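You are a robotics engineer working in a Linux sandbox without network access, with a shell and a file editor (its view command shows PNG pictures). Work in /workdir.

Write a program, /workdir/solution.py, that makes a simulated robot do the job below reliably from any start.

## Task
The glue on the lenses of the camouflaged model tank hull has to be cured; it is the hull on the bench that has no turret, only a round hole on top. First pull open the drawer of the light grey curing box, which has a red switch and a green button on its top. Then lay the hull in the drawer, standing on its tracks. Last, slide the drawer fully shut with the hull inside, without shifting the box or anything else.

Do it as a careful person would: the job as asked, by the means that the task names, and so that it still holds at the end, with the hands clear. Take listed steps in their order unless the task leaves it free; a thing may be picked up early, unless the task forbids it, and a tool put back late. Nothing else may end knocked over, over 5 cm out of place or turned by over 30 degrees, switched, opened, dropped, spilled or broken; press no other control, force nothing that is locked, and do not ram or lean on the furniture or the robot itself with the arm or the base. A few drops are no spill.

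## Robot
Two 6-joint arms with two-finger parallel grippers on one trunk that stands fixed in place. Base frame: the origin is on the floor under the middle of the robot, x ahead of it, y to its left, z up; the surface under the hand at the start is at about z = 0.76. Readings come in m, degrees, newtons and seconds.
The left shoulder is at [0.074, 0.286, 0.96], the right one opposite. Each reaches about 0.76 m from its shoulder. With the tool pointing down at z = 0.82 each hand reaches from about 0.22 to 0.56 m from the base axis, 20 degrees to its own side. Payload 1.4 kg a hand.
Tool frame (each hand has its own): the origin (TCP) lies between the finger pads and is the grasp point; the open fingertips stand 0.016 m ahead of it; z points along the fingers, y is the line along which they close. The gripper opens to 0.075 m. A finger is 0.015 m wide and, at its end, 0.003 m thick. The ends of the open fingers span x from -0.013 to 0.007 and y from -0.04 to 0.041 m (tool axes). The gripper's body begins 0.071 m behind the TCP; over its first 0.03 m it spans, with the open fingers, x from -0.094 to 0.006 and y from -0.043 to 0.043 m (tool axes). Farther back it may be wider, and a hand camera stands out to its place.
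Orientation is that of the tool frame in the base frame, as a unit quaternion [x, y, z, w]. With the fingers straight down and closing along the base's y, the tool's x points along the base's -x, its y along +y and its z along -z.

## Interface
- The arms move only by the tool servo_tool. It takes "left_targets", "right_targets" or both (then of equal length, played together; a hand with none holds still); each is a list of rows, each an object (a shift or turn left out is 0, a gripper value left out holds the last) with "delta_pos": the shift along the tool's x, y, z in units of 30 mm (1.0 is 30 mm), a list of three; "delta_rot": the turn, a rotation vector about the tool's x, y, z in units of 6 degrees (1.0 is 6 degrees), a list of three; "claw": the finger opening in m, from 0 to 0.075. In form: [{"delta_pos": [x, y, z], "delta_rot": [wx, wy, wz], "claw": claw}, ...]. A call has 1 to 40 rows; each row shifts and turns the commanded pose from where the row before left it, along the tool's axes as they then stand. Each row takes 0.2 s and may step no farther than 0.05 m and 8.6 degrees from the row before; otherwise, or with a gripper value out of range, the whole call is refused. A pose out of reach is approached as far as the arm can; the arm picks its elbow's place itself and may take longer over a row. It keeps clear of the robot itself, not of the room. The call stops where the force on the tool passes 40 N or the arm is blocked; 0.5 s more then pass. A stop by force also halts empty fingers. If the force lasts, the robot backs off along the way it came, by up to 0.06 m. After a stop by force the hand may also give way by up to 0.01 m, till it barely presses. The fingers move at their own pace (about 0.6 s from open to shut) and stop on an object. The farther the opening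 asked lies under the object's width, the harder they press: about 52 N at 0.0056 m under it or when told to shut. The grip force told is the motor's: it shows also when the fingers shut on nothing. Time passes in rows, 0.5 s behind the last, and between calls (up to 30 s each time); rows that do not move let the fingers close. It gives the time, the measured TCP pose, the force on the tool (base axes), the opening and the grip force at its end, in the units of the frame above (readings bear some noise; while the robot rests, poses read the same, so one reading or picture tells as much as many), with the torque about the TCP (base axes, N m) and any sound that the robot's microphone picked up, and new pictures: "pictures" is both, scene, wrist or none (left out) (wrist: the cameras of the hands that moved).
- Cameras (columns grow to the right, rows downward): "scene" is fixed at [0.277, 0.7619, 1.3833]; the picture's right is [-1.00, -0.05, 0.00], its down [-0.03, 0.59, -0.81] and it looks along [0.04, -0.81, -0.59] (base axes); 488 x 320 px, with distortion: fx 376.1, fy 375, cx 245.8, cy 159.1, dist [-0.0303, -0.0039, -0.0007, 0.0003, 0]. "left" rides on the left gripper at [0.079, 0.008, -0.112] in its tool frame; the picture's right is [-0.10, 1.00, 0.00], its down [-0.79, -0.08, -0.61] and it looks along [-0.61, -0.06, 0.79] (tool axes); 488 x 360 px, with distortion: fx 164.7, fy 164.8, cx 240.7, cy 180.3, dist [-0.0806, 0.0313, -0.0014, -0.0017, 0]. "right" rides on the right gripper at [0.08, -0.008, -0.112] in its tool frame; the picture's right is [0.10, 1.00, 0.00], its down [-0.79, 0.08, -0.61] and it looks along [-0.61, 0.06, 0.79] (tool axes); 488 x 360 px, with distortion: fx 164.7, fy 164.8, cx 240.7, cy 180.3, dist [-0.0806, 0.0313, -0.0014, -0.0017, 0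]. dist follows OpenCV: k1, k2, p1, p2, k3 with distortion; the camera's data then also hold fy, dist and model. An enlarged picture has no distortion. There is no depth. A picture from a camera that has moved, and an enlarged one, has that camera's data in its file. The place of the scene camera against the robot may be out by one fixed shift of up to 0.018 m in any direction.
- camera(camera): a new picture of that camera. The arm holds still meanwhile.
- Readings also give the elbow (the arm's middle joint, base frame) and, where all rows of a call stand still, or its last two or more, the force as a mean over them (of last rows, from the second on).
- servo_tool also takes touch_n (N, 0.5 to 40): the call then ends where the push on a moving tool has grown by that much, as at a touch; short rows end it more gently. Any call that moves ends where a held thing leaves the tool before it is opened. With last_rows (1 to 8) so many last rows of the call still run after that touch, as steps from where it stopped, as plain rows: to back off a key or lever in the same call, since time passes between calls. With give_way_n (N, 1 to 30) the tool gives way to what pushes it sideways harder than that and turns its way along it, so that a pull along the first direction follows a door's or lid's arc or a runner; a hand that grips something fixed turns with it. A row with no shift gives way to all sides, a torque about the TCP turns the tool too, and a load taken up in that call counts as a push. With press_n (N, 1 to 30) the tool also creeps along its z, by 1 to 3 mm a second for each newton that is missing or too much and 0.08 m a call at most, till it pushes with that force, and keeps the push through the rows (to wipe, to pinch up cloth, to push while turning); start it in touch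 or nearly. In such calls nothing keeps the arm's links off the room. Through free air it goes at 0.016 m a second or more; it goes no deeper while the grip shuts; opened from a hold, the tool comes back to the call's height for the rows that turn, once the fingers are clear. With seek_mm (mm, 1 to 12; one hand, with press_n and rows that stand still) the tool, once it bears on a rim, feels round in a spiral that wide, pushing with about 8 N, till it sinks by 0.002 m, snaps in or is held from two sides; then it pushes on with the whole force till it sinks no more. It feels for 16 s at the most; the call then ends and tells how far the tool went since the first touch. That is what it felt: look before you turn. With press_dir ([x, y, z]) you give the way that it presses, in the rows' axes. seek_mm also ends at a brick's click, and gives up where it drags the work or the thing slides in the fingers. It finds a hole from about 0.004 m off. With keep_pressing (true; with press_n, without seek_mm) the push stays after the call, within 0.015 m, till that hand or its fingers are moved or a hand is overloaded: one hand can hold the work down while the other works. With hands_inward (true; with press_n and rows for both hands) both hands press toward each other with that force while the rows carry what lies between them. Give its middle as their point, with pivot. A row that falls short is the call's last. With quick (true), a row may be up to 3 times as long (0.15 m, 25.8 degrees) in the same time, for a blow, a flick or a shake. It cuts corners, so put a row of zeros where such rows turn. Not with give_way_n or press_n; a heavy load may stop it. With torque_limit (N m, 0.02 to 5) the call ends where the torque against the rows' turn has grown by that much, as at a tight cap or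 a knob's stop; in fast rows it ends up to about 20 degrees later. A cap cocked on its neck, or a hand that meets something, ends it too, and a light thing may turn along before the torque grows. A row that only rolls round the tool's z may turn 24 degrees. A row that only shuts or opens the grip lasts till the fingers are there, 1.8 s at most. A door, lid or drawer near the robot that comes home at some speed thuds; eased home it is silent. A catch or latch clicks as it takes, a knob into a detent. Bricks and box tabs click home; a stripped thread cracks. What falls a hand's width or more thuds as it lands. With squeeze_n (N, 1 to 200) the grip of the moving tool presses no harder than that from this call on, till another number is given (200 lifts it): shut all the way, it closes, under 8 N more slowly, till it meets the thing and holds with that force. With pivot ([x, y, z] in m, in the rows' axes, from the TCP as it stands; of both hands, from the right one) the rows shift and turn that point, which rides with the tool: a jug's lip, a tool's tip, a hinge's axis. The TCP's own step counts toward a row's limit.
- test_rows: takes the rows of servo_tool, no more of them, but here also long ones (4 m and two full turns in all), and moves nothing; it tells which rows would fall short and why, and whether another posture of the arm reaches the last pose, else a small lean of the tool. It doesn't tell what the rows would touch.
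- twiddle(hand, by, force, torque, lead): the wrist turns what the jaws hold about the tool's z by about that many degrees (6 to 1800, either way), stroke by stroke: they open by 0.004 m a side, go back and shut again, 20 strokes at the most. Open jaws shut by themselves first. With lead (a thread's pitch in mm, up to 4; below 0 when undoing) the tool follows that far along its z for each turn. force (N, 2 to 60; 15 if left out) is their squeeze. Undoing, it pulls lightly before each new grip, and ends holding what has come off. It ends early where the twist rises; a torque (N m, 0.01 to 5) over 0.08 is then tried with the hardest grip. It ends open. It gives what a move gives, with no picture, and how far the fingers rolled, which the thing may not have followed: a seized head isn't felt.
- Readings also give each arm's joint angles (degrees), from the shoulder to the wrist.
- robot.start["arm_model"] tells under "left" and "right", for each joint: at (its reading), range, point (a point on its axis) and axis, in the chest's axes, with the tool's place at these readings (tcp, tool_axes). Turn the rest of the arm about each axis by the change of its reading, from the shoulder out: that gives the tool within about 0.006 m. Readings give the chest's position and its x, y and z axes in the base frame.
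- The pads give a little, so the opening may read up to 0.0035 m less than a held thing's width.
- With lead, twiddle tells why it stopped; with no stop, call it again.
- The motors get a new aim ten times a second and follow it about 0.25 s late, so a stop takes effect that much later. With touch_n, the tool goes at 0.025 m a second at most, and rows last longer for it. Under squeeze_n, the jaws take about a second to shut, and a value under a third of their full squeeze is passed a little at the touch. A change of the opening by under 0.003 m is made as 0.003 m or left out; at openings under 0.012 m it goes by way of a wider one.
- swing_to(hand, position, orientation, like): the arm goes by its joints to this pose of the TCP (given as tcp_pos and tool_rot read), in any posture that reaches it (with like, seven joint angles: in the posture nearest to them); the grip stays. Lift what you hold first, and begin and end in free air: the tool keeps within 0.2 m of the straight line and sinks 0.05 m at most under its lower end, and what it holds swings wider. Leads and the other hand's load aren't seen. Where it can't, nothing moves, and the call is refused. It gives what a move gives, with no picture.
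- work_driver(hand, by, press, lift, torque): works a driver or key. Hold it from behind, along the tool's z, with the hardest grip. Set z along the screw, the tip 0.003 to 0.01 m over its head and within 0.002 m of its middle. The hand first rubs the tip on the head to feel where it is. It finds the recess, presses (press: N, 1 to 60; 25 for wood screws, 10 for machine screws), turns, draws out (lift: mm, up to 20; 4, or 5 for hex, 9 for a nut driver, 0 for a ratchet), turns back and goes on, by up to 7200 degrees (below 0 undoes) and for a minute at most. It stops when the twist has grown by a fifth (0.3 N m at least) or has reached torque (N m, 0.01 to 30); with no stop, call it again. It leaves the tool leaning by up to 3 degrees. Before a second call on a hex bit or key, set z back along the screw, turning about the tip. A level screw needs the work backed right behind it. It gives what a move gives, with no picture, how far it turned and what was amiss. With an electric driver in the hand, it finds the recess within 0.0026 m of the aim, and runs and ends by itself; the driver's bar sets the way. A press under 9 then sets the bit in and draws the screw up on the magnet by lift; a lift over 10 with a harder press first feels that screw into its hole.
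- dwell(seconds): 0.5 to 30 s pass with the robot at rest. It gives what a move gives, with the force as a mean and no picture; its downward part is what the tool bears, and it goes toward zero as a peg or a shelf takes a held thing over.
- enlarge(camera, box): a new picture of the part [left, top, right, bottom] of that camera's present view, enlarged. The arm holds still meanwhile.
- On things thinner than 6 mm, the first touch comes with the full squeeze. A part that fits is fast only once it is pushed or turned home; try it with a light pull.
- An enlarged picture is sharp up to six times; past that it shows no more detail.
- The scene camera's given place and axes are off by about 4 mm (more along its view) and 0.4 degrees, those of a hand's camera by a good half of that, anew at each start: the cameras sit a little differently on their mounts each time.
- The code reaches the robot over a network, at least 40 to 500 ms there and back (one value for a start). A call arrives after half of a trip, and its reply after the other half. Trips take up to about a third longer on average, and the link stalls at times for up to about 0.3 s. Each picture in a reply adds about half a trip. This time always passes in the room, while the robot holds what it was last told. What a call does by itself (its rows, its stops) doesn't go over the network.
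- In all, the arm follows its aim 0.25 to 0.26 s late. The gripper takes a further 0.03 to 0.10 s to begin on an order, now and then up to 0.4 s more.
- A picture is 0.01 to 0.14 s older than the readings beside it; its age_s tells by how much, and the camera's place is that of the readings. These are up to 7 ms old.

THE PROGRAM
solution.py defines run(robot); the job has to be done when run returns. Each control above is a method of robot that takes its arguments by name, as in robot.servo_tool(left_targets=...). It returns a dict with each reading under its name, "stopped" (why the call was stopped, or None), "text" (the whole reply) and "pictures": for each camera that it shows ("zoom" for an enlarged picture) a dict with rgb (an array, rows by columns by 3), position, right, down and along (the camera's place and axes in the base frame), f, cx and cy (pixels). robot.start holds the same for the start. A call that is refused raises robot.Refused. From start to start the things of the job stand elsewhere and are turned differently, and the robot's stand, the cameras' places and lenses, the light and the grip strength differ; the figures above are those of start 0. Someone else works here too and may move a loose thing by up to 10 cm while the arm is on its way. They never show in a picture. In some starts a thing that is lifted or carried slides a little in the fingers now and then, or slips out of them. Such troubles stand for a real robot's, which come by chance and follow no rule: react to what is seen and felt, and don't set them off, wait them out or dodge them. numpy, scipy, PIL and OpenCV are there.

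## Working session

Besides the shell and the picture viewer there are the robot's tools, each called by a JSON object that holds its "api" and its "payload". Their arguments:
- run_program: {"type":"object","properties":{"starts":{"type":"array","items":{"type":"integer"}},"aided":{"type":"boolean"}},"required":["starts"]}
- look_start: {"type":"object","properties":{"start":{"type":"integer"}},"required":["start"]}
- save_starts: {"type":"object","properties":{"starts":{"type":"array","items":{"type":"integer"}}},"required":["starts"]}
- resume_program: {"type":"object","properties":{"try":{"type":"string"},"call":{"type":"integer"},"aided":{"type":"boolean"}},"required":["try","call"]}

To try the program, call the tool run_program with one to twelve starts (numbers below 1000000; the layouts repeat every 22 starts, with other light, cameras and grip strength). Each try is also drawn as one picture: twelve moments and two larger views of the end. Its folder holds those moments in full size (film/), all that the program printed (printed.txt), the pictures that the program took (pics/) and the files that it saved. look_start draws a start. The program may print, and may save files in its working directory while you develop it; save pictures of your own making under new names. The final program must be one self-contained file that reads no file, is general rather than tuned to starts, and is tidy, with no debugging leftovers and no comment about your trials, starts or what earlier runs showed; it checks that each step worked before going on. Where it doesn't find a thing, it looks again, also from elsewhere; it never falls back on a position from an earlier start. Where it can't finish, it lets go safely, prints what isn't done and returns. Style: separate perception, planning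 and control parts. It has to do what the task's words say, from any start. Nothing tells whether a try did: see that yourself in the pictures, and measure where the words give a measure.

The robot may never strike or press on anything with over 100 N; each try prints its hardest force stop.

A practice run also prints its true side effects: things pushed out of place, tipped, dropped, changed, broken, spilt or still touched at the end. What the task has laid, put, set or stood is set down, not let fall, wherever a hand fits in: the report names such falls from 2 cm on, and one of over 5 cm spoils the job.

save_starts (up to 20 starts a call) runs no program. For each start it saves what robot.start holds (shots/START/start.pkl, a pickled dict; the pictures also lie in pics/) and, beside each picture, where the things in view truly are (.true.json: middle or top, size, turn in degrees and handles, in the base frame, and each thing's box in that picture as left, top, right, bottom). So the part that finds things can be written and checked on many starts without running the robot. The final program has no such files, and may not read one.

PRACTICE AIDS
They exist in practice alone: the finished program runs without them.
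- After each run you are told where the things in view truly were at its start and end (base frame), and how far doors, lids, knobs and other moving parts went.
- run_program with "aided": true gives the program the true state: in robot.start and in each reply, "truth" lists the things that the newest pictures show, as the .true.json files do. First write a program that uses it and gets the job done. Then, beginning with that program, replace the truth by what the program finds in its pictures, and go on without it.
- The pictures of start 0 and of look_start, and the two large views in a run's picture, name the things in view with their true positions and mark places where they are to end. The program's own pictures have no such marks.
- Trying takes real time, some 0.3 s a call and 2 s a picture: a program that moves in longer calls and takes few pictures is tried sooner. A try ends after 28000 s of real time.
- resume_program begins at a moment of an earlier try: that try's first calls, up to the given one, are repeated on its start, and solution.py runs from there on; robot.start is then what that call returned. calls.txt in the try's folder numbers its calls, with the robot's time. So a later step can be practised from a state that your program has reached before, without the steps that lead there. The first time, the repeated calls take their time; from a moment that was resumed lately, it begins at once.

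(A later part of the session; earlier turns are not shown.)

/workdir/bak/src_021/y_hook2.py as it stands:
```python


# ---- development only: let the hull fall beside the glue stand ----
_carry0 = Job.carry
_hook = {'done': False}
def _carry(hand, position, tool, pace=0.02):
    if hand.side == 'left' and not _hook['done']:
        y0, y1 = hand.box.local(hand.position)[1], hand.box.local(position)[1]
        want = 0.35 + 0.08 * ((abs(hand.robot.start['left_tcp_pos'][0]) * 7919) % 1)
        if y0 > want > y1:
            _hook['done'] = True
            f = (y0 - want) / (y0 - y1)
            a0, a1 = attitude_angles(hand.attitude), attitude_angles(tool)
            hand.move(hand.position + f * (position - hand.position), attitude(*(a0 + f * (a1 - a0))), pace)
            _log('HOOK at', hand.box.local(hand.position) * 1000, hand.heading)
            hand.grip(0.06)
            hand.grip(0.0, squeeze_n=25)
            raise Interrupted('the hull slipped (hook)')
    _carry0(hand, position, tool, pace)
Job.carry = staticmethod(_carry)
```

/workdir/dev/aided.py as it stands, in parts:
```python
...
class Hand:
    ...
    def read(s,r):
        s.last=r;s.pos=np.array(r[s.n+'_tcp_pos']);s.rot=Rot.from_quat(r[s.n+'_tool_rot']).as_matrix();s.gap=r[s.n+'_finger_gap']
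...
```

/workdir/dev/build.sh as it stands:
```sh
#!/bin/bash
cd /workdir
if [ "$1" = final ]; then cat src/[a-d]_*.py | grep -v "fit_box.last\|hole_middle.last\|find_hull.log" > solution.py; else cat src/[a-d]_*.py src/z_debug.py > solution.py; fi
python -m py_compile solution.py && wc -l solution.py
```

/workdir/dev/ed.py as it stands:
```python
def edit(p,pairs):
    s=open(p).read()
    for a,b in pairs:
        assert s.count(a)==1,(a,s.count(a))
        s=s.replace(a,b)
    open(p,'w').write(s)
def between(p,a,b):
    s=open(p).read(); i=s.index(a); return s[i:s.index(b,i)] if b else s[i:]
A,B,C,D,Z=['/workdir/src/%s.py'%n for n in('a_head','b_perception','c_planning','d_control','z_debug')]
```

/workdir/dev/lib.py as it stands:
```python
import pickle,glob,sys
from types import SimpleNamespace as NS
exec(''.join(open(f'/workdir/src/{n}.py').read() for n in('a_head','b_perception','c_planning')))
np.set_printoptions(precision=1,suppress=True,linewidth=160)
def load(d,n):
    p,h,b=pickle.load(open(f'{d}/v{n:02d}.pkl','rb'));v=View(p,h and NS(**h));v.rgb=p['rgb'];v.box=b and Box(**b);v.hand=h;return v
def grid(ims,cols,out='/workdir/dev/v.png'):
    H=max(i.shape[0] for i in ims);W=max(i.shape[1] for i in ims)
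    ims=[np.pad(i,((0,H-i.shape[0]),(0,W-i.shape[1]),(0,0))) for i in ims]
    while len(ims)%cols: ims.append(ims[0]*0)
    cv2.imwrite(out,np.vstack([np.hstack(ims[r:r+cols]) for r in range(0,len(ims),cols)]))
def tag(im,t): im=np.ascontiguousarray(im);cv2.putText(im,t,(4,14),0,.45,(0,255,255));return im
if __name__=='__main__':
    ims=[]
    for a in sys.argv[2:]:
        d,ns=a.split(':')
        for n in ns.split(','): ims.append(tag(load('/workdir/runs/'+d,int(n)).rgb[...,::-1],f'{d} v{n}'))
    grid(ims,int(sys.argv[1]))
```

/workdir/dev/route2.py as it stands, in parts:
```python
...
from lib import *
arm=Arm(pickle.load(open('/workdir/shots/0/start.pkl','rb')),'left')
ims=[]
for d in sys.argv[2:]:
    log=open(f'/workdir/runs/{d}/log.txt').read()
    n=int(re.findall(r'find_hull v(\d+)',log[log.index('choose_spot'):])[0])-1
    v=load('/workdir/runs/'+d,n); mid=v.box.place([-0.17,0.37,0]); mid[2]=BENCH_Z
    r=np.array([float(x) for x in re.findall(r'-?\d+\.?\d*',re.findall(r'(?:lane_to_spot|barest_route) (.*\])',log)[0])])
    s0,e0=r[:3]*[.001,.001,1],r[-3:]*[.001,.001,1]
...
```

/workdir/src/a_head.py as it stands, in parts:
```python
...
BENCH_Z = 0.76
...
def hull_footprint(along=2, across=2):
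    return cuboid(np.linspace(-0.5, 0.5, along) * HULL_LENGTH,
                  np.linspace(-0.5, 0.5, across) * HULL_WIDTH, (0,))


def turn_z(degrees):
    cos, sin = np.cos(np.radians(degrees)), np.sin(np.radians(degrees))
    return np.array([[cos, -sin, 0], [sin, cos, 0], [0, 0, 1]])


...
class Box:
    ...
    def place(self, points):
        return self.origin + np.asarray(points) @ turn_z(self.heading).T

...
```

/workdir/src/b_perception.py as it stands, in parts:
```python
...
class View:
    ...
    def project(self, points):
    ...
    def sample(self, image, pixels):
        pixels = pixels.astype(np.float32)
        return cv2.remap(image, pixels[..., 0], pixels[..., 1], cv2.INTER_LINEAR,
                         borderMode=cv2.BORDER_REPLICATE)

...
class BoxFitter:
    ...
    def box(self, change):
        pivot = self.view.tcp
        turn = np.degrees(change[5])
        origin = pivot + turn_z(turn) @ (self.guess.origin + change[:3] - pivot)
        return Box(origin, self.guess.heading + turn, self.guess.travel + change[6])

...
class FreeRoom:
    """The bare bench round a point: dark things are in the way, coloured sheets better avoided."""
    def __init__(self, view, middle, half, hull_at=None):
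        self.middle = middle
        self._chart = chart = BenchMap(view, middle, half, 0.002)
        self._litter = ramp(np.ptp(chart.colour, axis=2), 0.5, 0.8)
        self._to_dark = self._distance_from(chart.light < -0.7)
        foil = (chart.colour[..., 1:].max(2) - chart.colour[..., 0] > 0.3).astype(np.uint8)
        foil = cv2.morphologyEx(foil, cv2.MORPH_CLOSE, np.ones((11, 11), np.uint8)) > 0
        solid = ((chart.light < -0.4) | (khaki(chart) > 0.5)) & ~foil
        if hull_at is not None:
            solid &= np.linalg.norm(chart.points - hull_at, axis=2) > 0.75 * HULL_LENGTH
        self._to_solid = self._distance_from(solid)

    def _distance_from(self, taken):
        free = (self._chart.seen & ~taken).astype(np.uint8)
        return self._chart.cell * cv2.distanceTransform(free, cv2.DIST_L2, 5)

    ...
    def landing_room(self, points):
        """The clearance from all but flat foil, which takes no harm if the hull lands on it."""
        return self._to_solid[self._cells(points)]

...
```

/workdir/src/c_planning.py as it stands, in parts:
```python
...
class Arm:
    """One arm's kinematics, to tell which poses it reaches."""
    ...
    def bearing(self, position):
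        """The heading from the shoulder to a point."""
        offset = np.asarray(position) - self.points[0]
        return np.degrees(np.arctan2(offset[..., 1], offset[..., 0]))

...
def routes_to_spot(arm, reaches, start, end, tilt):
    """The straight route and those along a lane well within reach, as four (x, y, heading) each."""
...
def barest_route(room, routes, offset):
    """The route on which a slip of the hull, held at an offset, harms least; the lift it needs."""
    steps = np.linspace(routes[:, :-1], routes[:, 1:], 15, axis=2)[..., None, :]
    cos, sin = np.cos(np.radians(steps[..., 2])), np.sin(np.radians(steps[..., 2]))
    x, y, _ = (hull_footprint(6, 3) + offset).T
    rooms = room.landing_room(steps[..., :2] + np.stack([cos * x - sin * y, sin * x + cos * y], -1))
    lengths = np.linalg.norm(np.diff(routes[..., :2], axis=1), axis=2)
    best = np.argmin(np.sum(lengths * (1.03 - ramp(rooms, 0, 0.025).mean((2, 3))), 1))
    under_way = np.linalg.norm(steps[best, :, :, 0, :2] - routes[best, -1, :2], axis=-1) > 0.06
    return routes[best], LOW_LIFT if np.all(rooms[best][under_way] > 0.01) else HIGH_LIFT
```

```bash
cd /workdir && cat src/d_control.py
```

```text
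# ---------------------------------------------------------------------------------------------
# Control
# ---------------------------------------------------------------------------------------------

class Interrupted(Exception):
    """A step went amiss; it may be tried again."""


class Unfinished(Exception):
    """The job cannot go on."""


class Hand:
    """One arm with its gripper and camera.

    The joints are soft, so every move is reckoned from the measured pose.  They also read a
    little askew, so each hand keeps its own tilt and its own idea of where the box is.
    """

    def __init__(self, robot, side):
        self.robot, self.side = robot, side
        self.arm = Arm(robot.start, side)
        self._targets = f"{side}_targets"
        self.box = None
        self.load = np.zeros(3)     # the held hull's middle from the TCP, in the hand's level axes
        self.failed_grasps = []
        self._skew = np.eye(3)
        self._note(robot.start)

    def _note(self, reply):
        self.position = np.array(reply[f"{self.side}_tcp_pos"])
        self.gap = reply[f"{self.side}_finger_gap"]
        self.borne = reply[f"{self.side}_ft_force"][2] > 12
        self.clicked = "click" in reply["text"]
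        self._reading = Rotation.from_quat(reply[f"{self.side}_tool_rot"]).as_matrix()

    def _tilt_at(self, position):
        facing = turn_z(self.arm.bearing(position))
        return facing @ self._skew @ facing.T

    @property
    def tilt(self):
        return self._tilt_at(self.position)

    @property
    def attitude(self):
        return self.tilt @ self._reading

    @property
    def heading(self):
        return attitude_angles(self.attitude)[0]

    @property
    def holds_hull(self):
        return abs(self.gap - HULL_WIDTH) < 0.006

    def reaches(self, positions, tools):
        return self.arm.reaches(positions, [self._tilt_at(position).T @ tool
                                            for position, tool in zip(positions, tools)])

    def stretched(self, position, tool):
        return stretched(self.arm, self.reaches, position, tool)

    def first_in_reach(self, grasps):
        """The first of some grasps that the arm can come down to from above; else None."""
        for first in range(0, len(grasps), 50):
            batch = grasps[first:first + 50]
            hovers = [grasp.raised(grasp.hover + 0.015) for grasp in batch]
            for grasp in compress(batch, self.reaches(*zip(*hovers))):
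                lower_and_nearer = grasp.position * [0.98, 0.98, 1] - 0.012 * UP
                way = [self.stretched(*grasp.raised(HIGH_LIFT)), grasp.raised(grasp.hover),
                       (lower_and_nearer, grasp.tool)]
                rows = self._rows(way, pace=0.1, turn_pace=15)
                if "fall short" not in self.robot.test_rows(**{self._targets: rows})["text"]:
                    return grasp
        return None

    def look(self):
        return View(self.robot.camera(camera=self.side)["pictures"][self.side], self)

    def sight_box(self, view, guess, spread=NEARLY_SURE):
        """Learn the box's place and this hand's tilt from a view; False if the box isn't there."""
        fit = fit_box(view, guess, spread)
        if fit is not None:
            self.box, tilt = fit
            facing = turn_z(self.arm.bearing(self.position))
            self._skew = facing.T @ tilt @ facing @ self._skew
        return fit is not None

    def note_load(self, hull):
        if hull is not None:
            self.load[0] = (hull.top - self.position) @ direction(self.heading)

    def _rows(self, poses, pace, turn_pace=7):
        readings = [(self.position, self._reading)]
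        readings += [(position, self._tilt_at(position).T @ tool) for position, tool in poses]
        return [row for start, end in zip(readings, readings[1:])
                for row in straight_rows(start, end, pace, turn_pace)]

    def _play(self, rows, **options):
        for first in range(0, len(rows), 40):
            reply = self.robot.servo_tool(**{self._targets: rows[first:first + 40]}, **options)
            self._note(reply)
            if reply["stopped"]:
                raise Interrupted(f"the {self.side} hand stopped: {reply['stopped']}")

    def move(self, position, tool=None, pace=0.03, slack=0.035):
        """Go straight to a pose, pace metres a row; it is an error to end over slack from it."""
        if tool is None:
            tool = self._tilt_at(position) @ self._reading
        self._play(self._rows([(position, tool)], pace))
        if np.linalg.norm(position - self.position) > slack:
            raise Interrupted(f"the {self.side} hand fell short of its aim")

    def shift(self, offset, pace=0.008):
        """Shift by an offset; gives how far the hand got along it."""
        before = self.position
        self.move(before + offset, pace=pace, slack=np.inf)
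        return (self.position - before) @ offset / np.linalg.norm(offset)

    def settle(self, position, tool, pace=0.015):
        """Go to a pose and take out the joints' lag, but do not push on against a thing."""
        miss = np.inf
        for _ in range(4):
            self.move(position, tool, pace)
            before, miss = miss, np.linalg.norm(position - self.position)
            if miss < 0.0025:
                return
            if miss > max(0.012, 0.7 * before):
                raise Interrupted(f"something is in the {self.side} hand's way")

    def rise(self):
        for _ in range(3):
            if self.position[2] < CRUISE_Z - 0.015:
                aloft = self.stretched(np.append(self.position[:2], CRUISE_Z), self.attitude)
                self.move(*aloft, pace=0.015, slack=np.inf)

    def fly(self, position, tool):
        """Go to a pose by way of a height that clears the box."""
        self.rise()
        self.move(position, tool)

    def grip(self, opening, **options):
        if abs(self.gap - opening) > 0.002:
            self._play([{"claw": opening}], **options)

    def wait(self):
        self._note(self.robot.dwell(seconds=1.0))

    def touch_down(self, position, tool=None):
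        """Lower the hand till it is borne, near this position, and ease off; gives the height."""
        aim = position - 0.005 * UP
        self.move(aim, tool, pace=0.005, slack=np.inf)
        pressed, sunk = self.position[2] - aim[2], np.inf
        for _ in range(8):
            if self.borne or sunk < 0.002:
                height = self.position[2]
                self.shift(max(pressed, 0.002) * UP)
                return height
            sunk = self.shift(-0.005 * UP)
            pressed += 0.005 - sunk
        raise Interrupted(f"nothing bore the {self.side} hand")


class Job:
    """The steps of the job, each checked and tried again if it failed."""

    TRIES = 3
    HULL_MOVES = 14
    PULL = DRAWER_STROKE - 0.002
    OPEN_ENOUGH = 0.13
    SHUT_WITHIN = 0.003
    HANDLE_OPENING = 0.028

    def __init__(self, robot):
        self.robot = robot
        self.left, self.right = Hand(robot, "left"), Hand(robot, "right")
        self.carrier = None
        self.spots = None       # for each tilt, where the left hand can set the hull down
        self.room = None        # the bench on its way there

    # Making way, and finding things

    def rest(self, hand):
        position, tool = rest_pose(hand.arm)
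        if np.linalg.norm(position - hand.position) > 0.03:
            hand.fly(position, tool)

    def make_way_for(self, hand):
        self.rest(self.left if hand is self.right else self.right)

    def view_from(self, hand, pose):
        self.make_way_for(hand)
        hand.fly(*pose)
        hand.grip(FINGERS_OPEN)
        return hand.look()

    def views(self, hands):
        """Pictures of the bench, from the fixed camera and then from the hands."""
        yield View(self.robot.camera(camera="scene")["pictures"]["scene"])
        for hand in hands:
            for position, tool in search_poses(hand.arm):
                if hand.reaches([position], [tool])[0]:
                    yield self.view_from(hand, (position, tool))

    def study_box(self, hand, guess, spread):
        """Look the box over with one hand's camera; False if it is not near the guess."""
        for position, tool in box_look_poses(hand.arm, guess):
            if hand.reaches([position], [tool])[0]:
                view = self.view_from(hand, (position, tool))
                seen = replace(find_box(view) or guess, travel=guess.travel)
                if hand.sight_box(view, seen, spread):
                    return True
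        return False

    def locate_box(self):
        hand = self.right
        for guess in chain([hand.box], map(find_box, self.views((self.right, self.left)))):
            if guess is not None and self.study_box(hand, guess, ALL_UNSURE):
                if abs(hand.box.travel - guess.travel) > 0.05:
                    self.study_box(hand, hand.box, ALL_UNSURE)
                return hand.box
        raise Unfinished("the curing box was not found")

    def study_hull(self, hand, near):
        """The hull as a hand sees it from above a point; None if it is not there."""
        if hand is self.left and self.spots is None:
            self.study_bench(near)
        for slant, distance in ((30, 0.25), (40, 0.3), (52, 0.36)):
            position, tool = look_pose(near, hand.arm.bearing(near), slant, distance)
            if hand.reaches([position], [tool])[0]:
                hull = see_hull(self.view_from(hand, (position, tool)), hand.box, near)
                if hull is not None:
                    return hull
        return None

    def locate_hull(self, expected):
        """The hand that can take the hull, and the hull as that hand sees it."""
        bench = np.array([0.5, 0.0, BENCH_Z + HULL_HEIGHT])
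        searched = (find_hull(view, bench, 0.7) for view in self.views((self.left, self.right)))
        for guess in filter(None, chain([expected], searched)):
            tool = attitude(self.right.arm.bearing(guess.top) + 60)
            near_right = self.right.reaches([guess.top], [tool])[0]
            for hand in (self.right, self.left) if near_right else (self.left,):
                hull = self.study_hull(hand, guess.top)
                if hull is None:
                    break
                if self.grasp_for(hand, hull) or stands_in_tray(hand.box, hull):
                    return hand, hull
        raise Unfinished("the hull was not found upright and within reach")

    def study_bench(self, hull_at):
        """With the left hand, find where to set the hull down and what lies on the way there."""
        hand = self.left
        if not self.study_box(hand, self.right.box, POSE_UNSURE):
            hand.box = self.right.box
        middle = staging_area(hand.arm, hand.box)
        view = self.view_from(hand, look_pose(middle, hand.arm.bearing(middle), 34, 0.3))
        room, bearing = FreeRoom(view, middle, 0.16), hand.arm.bearing(middle)
        spots = {tilt: choose_spot(hand.reaches, hand.box, room, bearing, tilt)
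                 for tilt in STAGING_TILTS}
        self.spots = {tilt: spot for tilt, spot in spots.items() if spot is not None}
        midway = np.array([middle[0] + 0.08, (middle[1] + hull_at[1]) / 2, BENCH_Z])
        view = self.view_from(hand, look_pose(midway, hand.arm.bearing(midway), 35, 0.45))
        self.room = FreeRoom(view, midway, 0.35, hull_at)

    # The drawer

    def handle_attitude(self):
        return attitude(self.right.box.heading + 90, 0, HANDLE_LEAN)

    def take_handle(self):
        hand = self.right
        hand.fly(hand.box.handle + 0.02 * hand.box.outward + 0.1 * UP, self.handle_attitude())
        hand.grip(self.HANDLE_OPENING)
        for _ in range(self.TRIES):
            expected = hand.box.handle
            hand.settle(expected + 0.01 * hand.box.outward + 0.05 * UP, self.handle_attitude())
            if not hand.sight_box(hand.look(), hand.box):
                raise Interrupted("the drawer is not where it was seen")
            if np.linalg.norm(hand.box.handle - expected) < 0.012:
                break
        hand.move(hand.box.handle + 0.025 * UP, self.handle_attitude(), pace=0.008)
        hand.settle(hand.box.handle, self.handle_attitude(), pace=0.008)
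        hand.grip(0.0, squeeze_n=8)
        if not 0.004 < hand.gap < 0.014:
            raise Interrupted("the fingers missed the handle")
        # Loosely caged, the bar can neither be twisted nor tip the box.
        hand.grip(0.014)

    def pull_drawer(self):
        hand, box = self.right, self.right.box
        start = hand.position
        for _ in range(6):
            missing = self.PULL - hand.box.travel
            if missing < 0.003:
                break
            stroke = min(missing, 0.05)
            lag = stroke - hand.shift(stroke * box.outward)
            hand.box = replace(box, travel=box.travel + (hand.position - start) @ box.outward)
            if lag > 0.028:
                raise Interrupted("the drawer does not follow")
        hand.shift(-0.006 * box.outward)

    def leave_handle(self):
        hand = self.right
        hand.grip(self.HANDLE_OPENING)
        if hand.position[2] < CRUISE_Z - 0.015:
            hand.shift(0.015 * hand.box.outward + (CRUISE_Z - hand.position[2]) * UP, pace=0.015)

    def drawer_is_open(self):
        known, seen = self.right.box, self.locate_box()
        if seen.travel < self.OPEN_ENOUGH:
            return False
        if known is not None and known.agrees_with(seen):
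            self.right.box = known      # it stems from a closer look
        return True

    def open_drawer(self):
        tries = self.TRIES
        while not self.drawer_is_open():
            if tries == 0:
                raise Unfinished("the drawer did not come out far enough")
            tries -= 1
            try:
                self.take_handle()
                self.pull_drawer()
            except Interrupted as trouble:
                print(f"Opening the drawer: {trouble}.")
            self.leave_handle()

    def push_drawer(self):
        """Push the handle home with the shut fingers, and stop as soon as anything resists."""
        hand, box, tool = self.right, self.right.box, self.handle_attitude()
        inward = -box.outward
        home = box.place(HANDLE) + 0.012 * box.outward - 0.003 * UP
        start = home + (box.travel + 0.018) * box.outward
        hand.fly(np.append(start[:2], CRUISE_Z + 0.01), tool)
        hand.grip(0.0, squeeze_n=8)
        hand.settle(start, tool)
        lag = 0.0
        try:
            while not hand.clicked:
                left_to_go = (home - hand.position) @ inward
                if left_to_go < -0.015 or lag > 0.022:
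                    raise Interrupted("its catch was not heard")
                stroke = np.clip(left_to_go - 0.012, 0.004, 0.025)
                before = hand.position
                hand.move(home - (left_to_go - stroke) * inward, tool, pace=stroke / 4)
                lag = max(0.0, lag + stroke - (hand.position - before) @ inward)
            hand.shift(0.003 * inward)
        finally:
            hand.shift((lag + 0.02) * box.outward)

    def shut_drawer(self):
        for _ in range(self.TRIES):
            try:
                self.push_drawer()
            except Interrupted as trouble:
                print(f"Shutting the drawer: {trouble}.")
            if self.locate_box().travel < self.SHUT_WITHIN:
                return
        raise Unfinished("the drawer did not go fully home")

    # The hull

    def grasp_for(self, hand, hull):
        if hand is self.right:
            heading, tilts = hand.box.heading + TAKING_HEADING, {0: 0.0}
        else:
            heading = hand.arm.bearing(hull.top)
            tilts = {tilt: spot.merit + 0.0001 * tilt for tilt, spot in self.spots.items()}
        return hand.first_in_reach(rank_grasps(hand.box, hull, heading, tilts, hand.failed_grasps))

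    def hover_over(self, hand, hull):
        """Bring the open fingers just above the hull, following it if it has been moved."""
        for _ in range(self.TRIES + 1):
            grasp = self.grasp_for(hand, hull)
            if grasp is None:
                raise Interrupted("the hull is out of this hand's reach")
            overhead = hand.stretched(*grasp.raised(HIGH_LIFT))
            hand.move(*overhead)
            hand.grip(grasp.opening)
            hand.failed_grasps.append(grasp.style)      # till it has proved good
            hand.settle(*grasp.raised(grasp.hover))
            before, hull = hull, see_hull(hand.look(), hand.box, hull.top)
            grasp = None if hull is None else grasp.corrected(before, hull)
            if grasp is not None and hand.first_in_reach([grasp]):
                return grasp
            hand.failed_grasps.pop()
            if hull is None:
                break
            hand.move(*overhead, pace=0.015)
        raise Interrupted("the hull is not where it was seen")

    def pick(self, hand, hull):
        """Take the hull and lift it; gives the grasp."""
        grasp = self.hover_over(hand, hull)
        hand.settle(*grasp.raised(grasp.hover - 0.009), pace=0.008)
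        height = hand.touch_down(grasp.position, grasp.tool)
        if height > grasp.position[2] + 0.007 + 0.004 * len(hand.failed_grasps):
            raise Interrupted("the fingers met something on their way down")
        hull = see_hull(hand.look(), hand.box, hand.position)
        if hull is None or abs((hull.top - hand.position) @ direction(hand.heading + 90)) > 0.013:
            raise Interrupted("the hull is not between the fingers")
        hand.note_load(hull)
        self.carrier = hand
        hand.grip(0.0, squeeze_n=25)
        if not hand.holds_hull:
            raise Interrupted("the fingers did not take the hull squarely")
        hand.failed_grasps.clear()
        lifted = above(np.append(hand.position[:2], height), grasp.tool, LOW_LIFT)
        self.carry(hand, *hand.stretched(lifted, grasp.tool), pace=0.012)
        hand.note_load(find_hull(hand.look(), hand.position, 0.05))
        return grasp

    @staticmethod
    def carry(hand, position, tool, pace=0.02):
        hand.move(position, tool, pace)
        if not hand.holds_hull:
            raise Interrupted("the hull slipped")

    def set_down(self, hand, position, tool, opening):
        hand.settle(position + 0.025 * UP, tool, pace=0.01)
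        if hand.touch_down(position, tool) > position[2] + 0.02:
            hand.shift(0.03 * UP)
            raise Interrupted("the hull met something on its way down")
        self.release(hand, opening)

    def release(self, hand, opening):
        hand.grip(opening)
        self.carrier = None
        hand.rise()

    def stage(self, hull):
        """With the left hand, set the hull down where the right hand reaches it."""
        hand = self.left
        tilt = self.pick(hand, hull).tilt
        spot = self.spots[tilt]
        position = spot.position - turn_z(spot.heading) @ hand.load
        start, end = [*hand.position[:2], hand.heading], [*position[:2], spot.heading]
        routes = routes_to_spot(hand.arm, hand.reaches, start, end, tilt)
        route, lift = barest_route(self.room, routes, hand.load)
        for x, y, heading in route:
            point = np.array([x, y, position[2] + lift])
            self.carry(hand, *hand.stretched(point, attitude(heading, tilt)))
        self.set_down(hand, position, attitude(spot.heading, tilt), FINGERS_OPEN)

    def lay_in_tray(self, hull):
        """With the right hand, stand the hull across the tray; True if it is then seen there."""
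        hand = self.right
        self.pick(hand, hull)
        for pose in route_to_tray(hand.arm, hand.reaches, hand.box,
                                  hand.position, hand.heading, hand.load):
            self.carry(hand, *pose)
        view = hand.look()
        hand.note_load(find_hull(view, hand.position, 0.05))
        view.hide(hand.position + cuboid((-0.07, 0.07), (-0.03, 0.03), (0, 0.02)) @ hand.attitude.T)
        hand.sight_box(view, hand.box)
        heading = tray_heading(hand.box, hand.heading)
        middle = tray_middle(hand.box) + grip_height(0, DOWNWARD) * UP
        self.set_down(hand, middle - turn_z(heading) @ hand.load, attitude(heading), 0.068)
        view = hand.look()
        hand.sight_box(view, hand.box)
        hull = see_hull(view, hand.box, hand.position)
        return hull is not None and stands_in_tray(hand.box, hull)

    def let_go(self):
        """Set down whatever is still held, on what lies below it."""
        hand = self.carrier
        if hand is None:
            return
        hand.wait()     # fingers that have lost their hold take a moment to shut
        if hand.gap > 0.01:
            height = grip_height(hand.box.ground_height(hand.position), hand.attitude)
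            hand.touch_down(np.append(hand.position[:2], height + 0.008))
        self.release(hand, min(hand.gap + 0.018, FINGERS_OPEN))

    def load_hull(self):
        expected = None
        for _ in range(self.HULL_MOVES):
            hand, hull = self.locate_hull(expected)
            try:
                if hand is self.left:
                    self.stage(hull)
                elif self.grasp_for(hand, hull) is None or self.lay_in_tray(hull):
                    return
            except Interrupted as trouble:
                print(f"Moving the hull: {trouble}.")
                self.let_go()
            below = self.right.box.place(hand.box.local(hand.position))
            expected = Hull(np.append(below[:2], BENCH_Z + HULL_HEIGHT), hand.heading)
            self.open_drawer()
        raise Unfinished("the hull did not get into the drawer")

    def stand_clear(self):
        self.let_go()
        self.rest(self.left)
        self.rest(self.right)


def run(robot):
    job = Job(robot)
    steps = [("open the drawer", job.open_drawer), ("lay the hull in it", job.load_hull),
             ("shut the drawer", job.shut_drawer)]
    try:
        while steps:
            steps[0][1]()
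            steps.pop(0)
        print("Done: the hull stands in the shut drawer.")
    except (Interrupted, Unfinished, robot.Refused) as trouble:
        print(f"Not done: {', '.join(name for name, _ in steps)} ({trouble}).")
    try:
        job.stand_clear()
    except (Interrupted, robot.Refused) as trouble:
        print(f"The hands could not be drawn back ({trouble}).")
```

```bash
cd /workdir/dev && cat > route3.py <<'EOF'
import sys,re,time; sys.path.insert(0,'/workdir/dev')
from lib import *
arm=Arm(pickle.load(open('/workdir/shots/0/start.pkl','rb')),'left')
ims=[]
for d in sys.argv[2:]:
    log=open(f'/workdir/runs/{d}/log.txt').read()
    n=int(re.findall(r'find_hull v(\d+)',log[log.index('choose_spot'):])[0])-1
    v=load('/workdir/runs/'+d,n); mid=v.box.place([-0.17,0.37,0]); mid[2]=BENCH_Z
    r=np.array([float(x) for x in re.findall(r'-?\d+\.?\d*',re.findall(r'(?:lane_to_spot|barest_route) (.*\])',log)[0])])
    s0,e0=r[:3]*[.001,.001,1],r[-3:]*[.001,.001,1]
    room=FreeRoom(v,mid,0.28,np.append(s0[:2],BENCH_Z)); ch=room._chart
    f=turn_z(arm.bearing(v.tcp)); skew=f.T@v.hand['tilt']@f
    def reaches(ps,ts): return arm.reaches(ps,[(turn_z(arm.bearing(p))@skew@turn_z(arm.bearing(p)).T).T@t for p,t in zip(ps,ts)])
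    im=(v.sample(np.ascontiguousarray(v.rgb[...,::-1]),v.project(ch.points))*ch.seen[...,None]).astype(np.uint8)
    im[(room._to_solid==0)&ch.seen]=(0,0,200); im=np.ascontiguousarray(im)
    pts,lift=barest_route(room,routes_to_spot(arm,reaches,s0,e0,26),np.zeros(3)); print(d,(pts*[1000,1000,1]).round().astype(int).tolist(),lift)
    out=[]
    for a,b in zip(pts,pts[1:]):
        for k,q in enumerate(np.linspace(a,b,8)):
            fp=np.append(q[:2],0)+hull_footprint(6,3)@turn_z(q[2]).T
            out.append(int(1000*room.landing_room(fp).min()))
            if k%2==0:
                c=(np.append(q[:2],0)+hull_footprint()@turn_z(q[2]).T-ch.points[0,0])/ch.cell
                cv2.polylines(im,[c[[0,1,3,2]][:,1::-1].astype(np.int32)],True,(0,160,0))
    print(out)
    ims.append(tag(cv2.resize(np.ascontiguousarray(im[::-1,::-1]),None,fx=1.6,fy=1.6,interpolation=cv2.INTER_NEAREST),d))
grid(ims,int(sys.argv[1]))
EOF
python route3.py 3 023_start1006 023_start1007 023_start1008 024_start1016 024_start1019 024_start1010
```

```text
023_start1006 [[340, 360, 2], [521, 183, -69], [521, 29, -85], [301, -82, -116]] 0.075
[0, 0, 32, 68, 59, 47, 39, 23, 23, 21, 21, 24, 20, 18, 21, 31, 31, 26, 34, 39, 57, 55, 30, 10]
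023_start1007 [[452, 332, -72], [433, 219, -67], [433, -52, -98], [393, -120, -2]] 0.075
[0, 0, 0, 0, 6, 12, 14, 17, 17, 0, 0, 0, 0, 8, 18, 20, 20, 16, 4, 2, 0, 0, 0, 0]
023_start1008 [[528, 400, -45], [577, 131, -73], [577, 89, -77], [377, -14, -105]] 0.075
[20, 35, 10, 5, 14, 21, 14, 19, 19, 20, 21, 24, 27, 32, 35, 39, 39, 36, 43, 60, 58, 42, 24, 12]
024_start1016 [[399, 301, -91], [445, 16, -91], [445, -72, -99], [405, -138, -111]] 0.075
[0, 0, 0, 15, 6, 0, 0, 14, 14, 26, 28, 26, 24, 26, 26, 28, 28, 22, 19, 16, 14, 12, 11, 7]
024_start1019 [[503, 268, -77], [584, 180, -13], [584, 74, -23], [414, -85, -105]] 0.075
[20, 18, 11, 18, 21, 19, 9, 2, 2, 0, 2, 0, 0, 0, 0, 0, 0, 4, 25, 49, 60, 41, 18, 23]
024_start1010 [[451, 383, -38], [525, 164, -71], [525, 85, -80], [314, -15, -110]] 0.075
[23, 39, 16, 7, 20, 23, 15, 20, 20, 23, 22, 22, 26, 31, 36, 37, 37, 41, 46, 62, 55, 38, 22, 21]
```

View /workdir/dev/v.png

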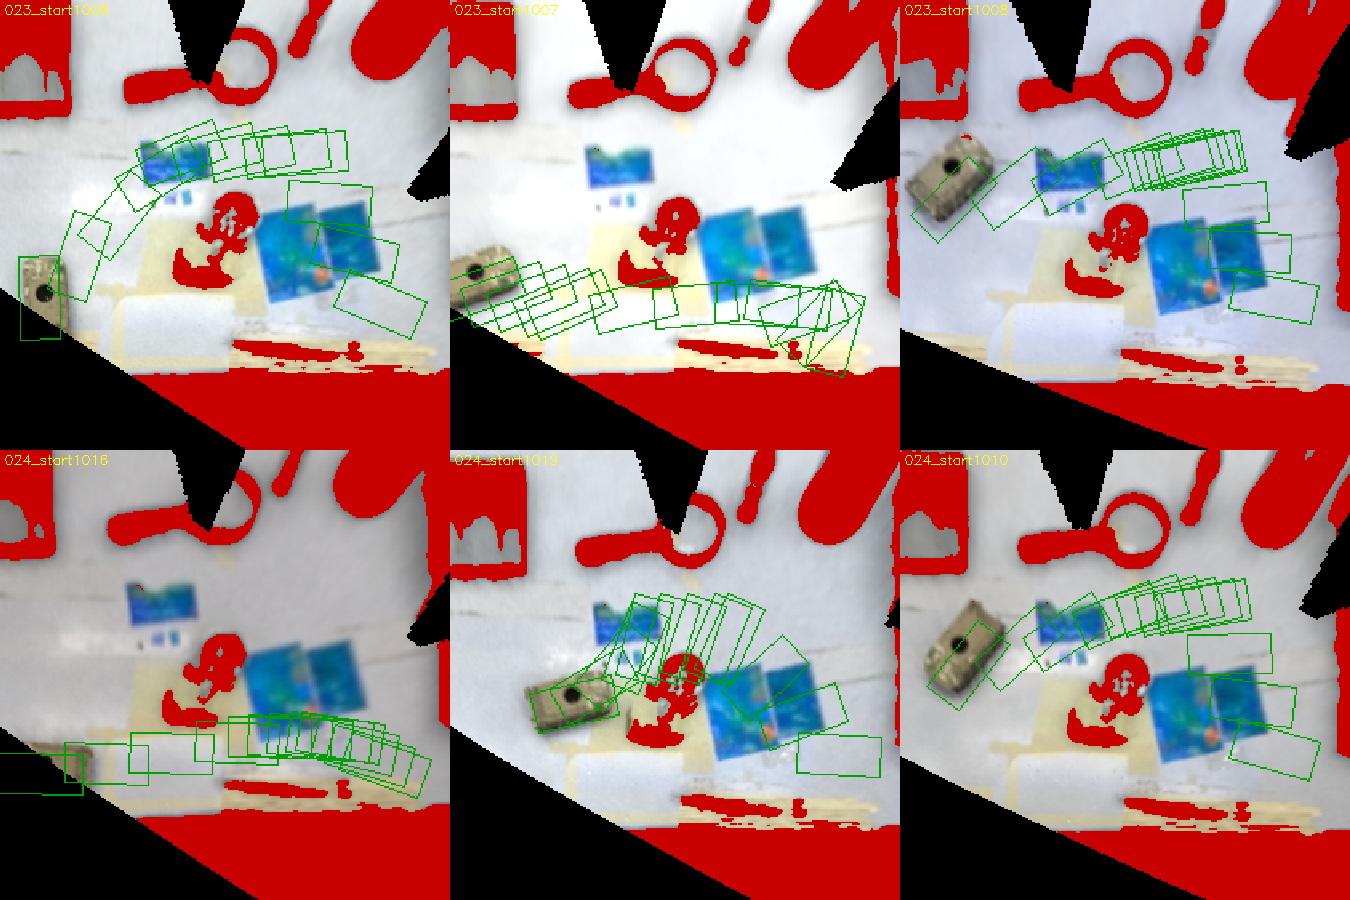

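```bash
cd /workdir && python - <<'EOF'
import sys; sys.path.insert(0,'dev')
from ed import *
edit(B,[("""        self._to_solid = self._distance_from(solid)
""","""        solid = cv2.morphologyEx(solid.astype(np.uint8), cv2.MORPH_OPEN, np.ones((3, 3), np.uint8))
        self._to_solid = self._distance_from(solid > 0)
""")])
edit(C,[("""    under_way = np.linalg.norm(steps[best, :, :, 0, :2] - routes[best, -1, :2], axis=-1) > 0.06
""","""    to_ends = np.linalg.norm(steps[best, ..., :2] - routes[best, [0, -1], :2], axis=-1)
    under_way = to_ends.min(-1) > 0.06
""")])
EOF
dev/build.sh && cd dev && python route3.py 3 023_start1006 023_start1007 023_start1008 024_start1016 024_start1019 024_start1010; cat ../src/y_hook2.py; cat ../src/z_debug.py
```

```text
1403 solution.py
023_start1006 [[340, 360, 2], [521, 183, -69], [521, 29, -85], [301, -82, -116]] 0.045
[0, 0, 32, 68, 59, 47, 39, 23, 23, 21, 21, 24, 20, 18, 21, 31, 31, 26, 36, 39, 57, 56, 31, 10]
023_start1007 [[452, 332, -72], [433, 219, -67], [433, -52, -98], [393, -120, -2]] 0.075
[0, 0, 0, 0, 6, 12, 15, 17, 17, 0, 0, 0, 0, 8, 18, 20, 20, 16, 4, 2, 0, 0, 0, 0]
023_start1008 [[528, 400, -45], [577, 172, -69], [577, 89, -77], [377, -14, -105]] 0.045
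[45, 57, 44, 43, 45, 28, 14, 21, 21, 18, 16, 16, 20, 24, 32, 39, 39, 36, 43, 60, 60, 42, 24, 12]
024_start1016 [[399, 301, -91], [445, 16, -91], [445, -72, -99], [405, -138, -111]] 0.075
[0, 0, 0, 15, 7, 2, 0, 14, 14, 26, 28, 26, 24, 26, 26, 28, 28, 22, 19, 16, 14, 12, 11, 7]
024_start1019 [[503, 268, -77], [584, 233, -7], [584, 74, -23], [414, -85, -105]] 0.075
[20, 28, 26, 35, 46, 51, 44, 36, 36, 17, 2, 0, 0, 0, 0, 0, 0, 4, 25, 49, 60, 41, 18, 23]
024_start1010 [[451, 383, -38], [525, 164, -71], [525, 85, -80], [314, -15, -110]] 0.045
[60, 66, 52, 47, 35, 23, 15, 20, 20, 23, 22, 22, 26, 31, 36, 37, 37, 41, 46, 62, 55, 38, 22, 21]


# ---- development only: let the hull fall somewhere along the left hand's way ----
_carry0 = Job.carry
_hook = {'done': False}
def _carry(hand, position, tool, pace=0.02):
    if hand.side == 'left' and not _hook['done']:
        y0, y1 = hand.box.local(hand.position)[1], hand.box.local(position)[1]
        want = WANT0 + WANT1 * ((abs(hand.robot.start['left_tcp_pos'][0]) * 7919) % 1)
        if y0 > want > y1:
            _hook['done'] = True
            f = (y0 - want) / (y0 - y1)
            a0, a1 = attitude_angles(hand.attitude), attitude_angles(tool)
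            hand.move(hand.position + f * (position - hand.position), attitude(*(a0 + f * (a1 - a0))), pace)
            _log('HOOK at', hand.box.local(hand.position) * 1000, hand.heading)
            hand.grip(0.06)
            hand.grip(0.0, squeeze_n=25)
            raise Interrupted('the hull slipped (hook)')
    _carry0(hand, position, tool, pace)
Job.carry = staticmethod(_carry)


# ---- development only ----
import pickle, sys, time as _time
np.set_printoptions(precision=1, suppress=True, linewidth=200)
_LOG = open('log.txt', 'w')
def _log(*a): print(*a, file=_LOG, flush=True)
def _where():
    f = sys._getframe(2); names = []
    while f and len(names) < 4:
        if f.f_code.co_name not in ('wrapped', '_play', '<genexpr>'): names.append(f.f_code.co_name)
        f = f.f_back
    return '<'.join(names)
_state = {'n': 0, 't': 0}
_note0 = Hand._note
def _note(self, r):
    _note0(self, r); self._r = r; _state['t'] = r['time']
Hand._note = _note
_move0 = Hand.move
def wrapped(self, position, tool=None, *a, **k):
    try: return _move0(self, position, tool, *a, **k)
    finally:
        r = self._r
        _log(f"{r['time']:6.1f} {self.side[0]} {self.position*1000} err {(self.position-position)*1000} att {attitude_angles(self.attitude)} F {np.array(r[self.side+'_ft_force'])} gap {self.gap*1000:.1f} {_where()} {r['stopped'] or ''}",
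             [x for x in r['text'].splitlines() if not x.startswith(('left_', 'right_', 'chest', 'time', 'left joints', 'right joints'))] or '')
Hand.move = wrapped
_grip0 = Hand.grip
def _grip(self, o, **k):
    g = self.gap
    try: _grip0(self, o, **k)
    finally:
        if g != self.gap: _log(f"   grip {o} -> {self.gap*1000:.1f} {self._r[self.side+'_finger_force']} {self.position*1000}")
Hand.grip = _grip
_view0 = View.__init__
def _view(self, picture, hand=None):
    _view0(self, picture, hand); _state['n'] += 1; self.n = _state['n']
    pickle.dump((picture, hand and dict(position=hand.position, attitude=hand.attitude, tilt=hand.tilt, gap=hand.gap), hand and hand.box and vars(hand.box)), open(f"v{self.n:02d}.pkl", 'wb'))
View.__init__ = _view
def _wrap(name, show):
    f = globals()[name]
    def wrapped(*a, **k):
        r = f(*a, **k); _log('   ', name, show(r, *a, **k)); return r
    globals()[name] = wrapped
_b = lambda b: b and f"{b.origin*1000} head {b.heading:.1f} travel {b.travel*1000:.1f}"
_wrap('find_box', lambda r, v: f"v{v.n} {_b(r)}")
_wrap('fit_box', lambda r, v, g, s: f"v{v.n} {r and _b(r[0])} tilt {np.degrees(fit_box.last[0][3:5])} score {fit_box.last[1]:.0f} panel {fit_box.last[2]:.2f}")
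_wrap('find_hull', lambda r, v, m, h, s=0: f"v{v.n} {r and (r.top*1000, round(r.axis), r.slope)} " + ' '.join(f"{x[1]:.1f}/{'-' if x[3] is None else '%.2f' % x[3]}" for x in find_hull.log))
_wrap('choose_spot', lambda r, *a: r and f"tilt {a[4]} {r.position*1000} {r.heading:.0f} merit {r.merit*1000:.1f} middle {a[2].middle*1000}")
_first0 = Hand.first_in_reach
def _first(self, grasps):
    g = _first0(self, grasps); _log('    grasp', g and (g.style, g.tilt, g.opening, [x is g for x in grasps].index(True)), 'of', len(grasps)); return g
Hand.first_in_reach = _first
_wrap('barest_route', lambda r, *a: f"{(r[0]*[1000,1000,1]).round().astype(int).tolist()} lift {r[1]}")
```

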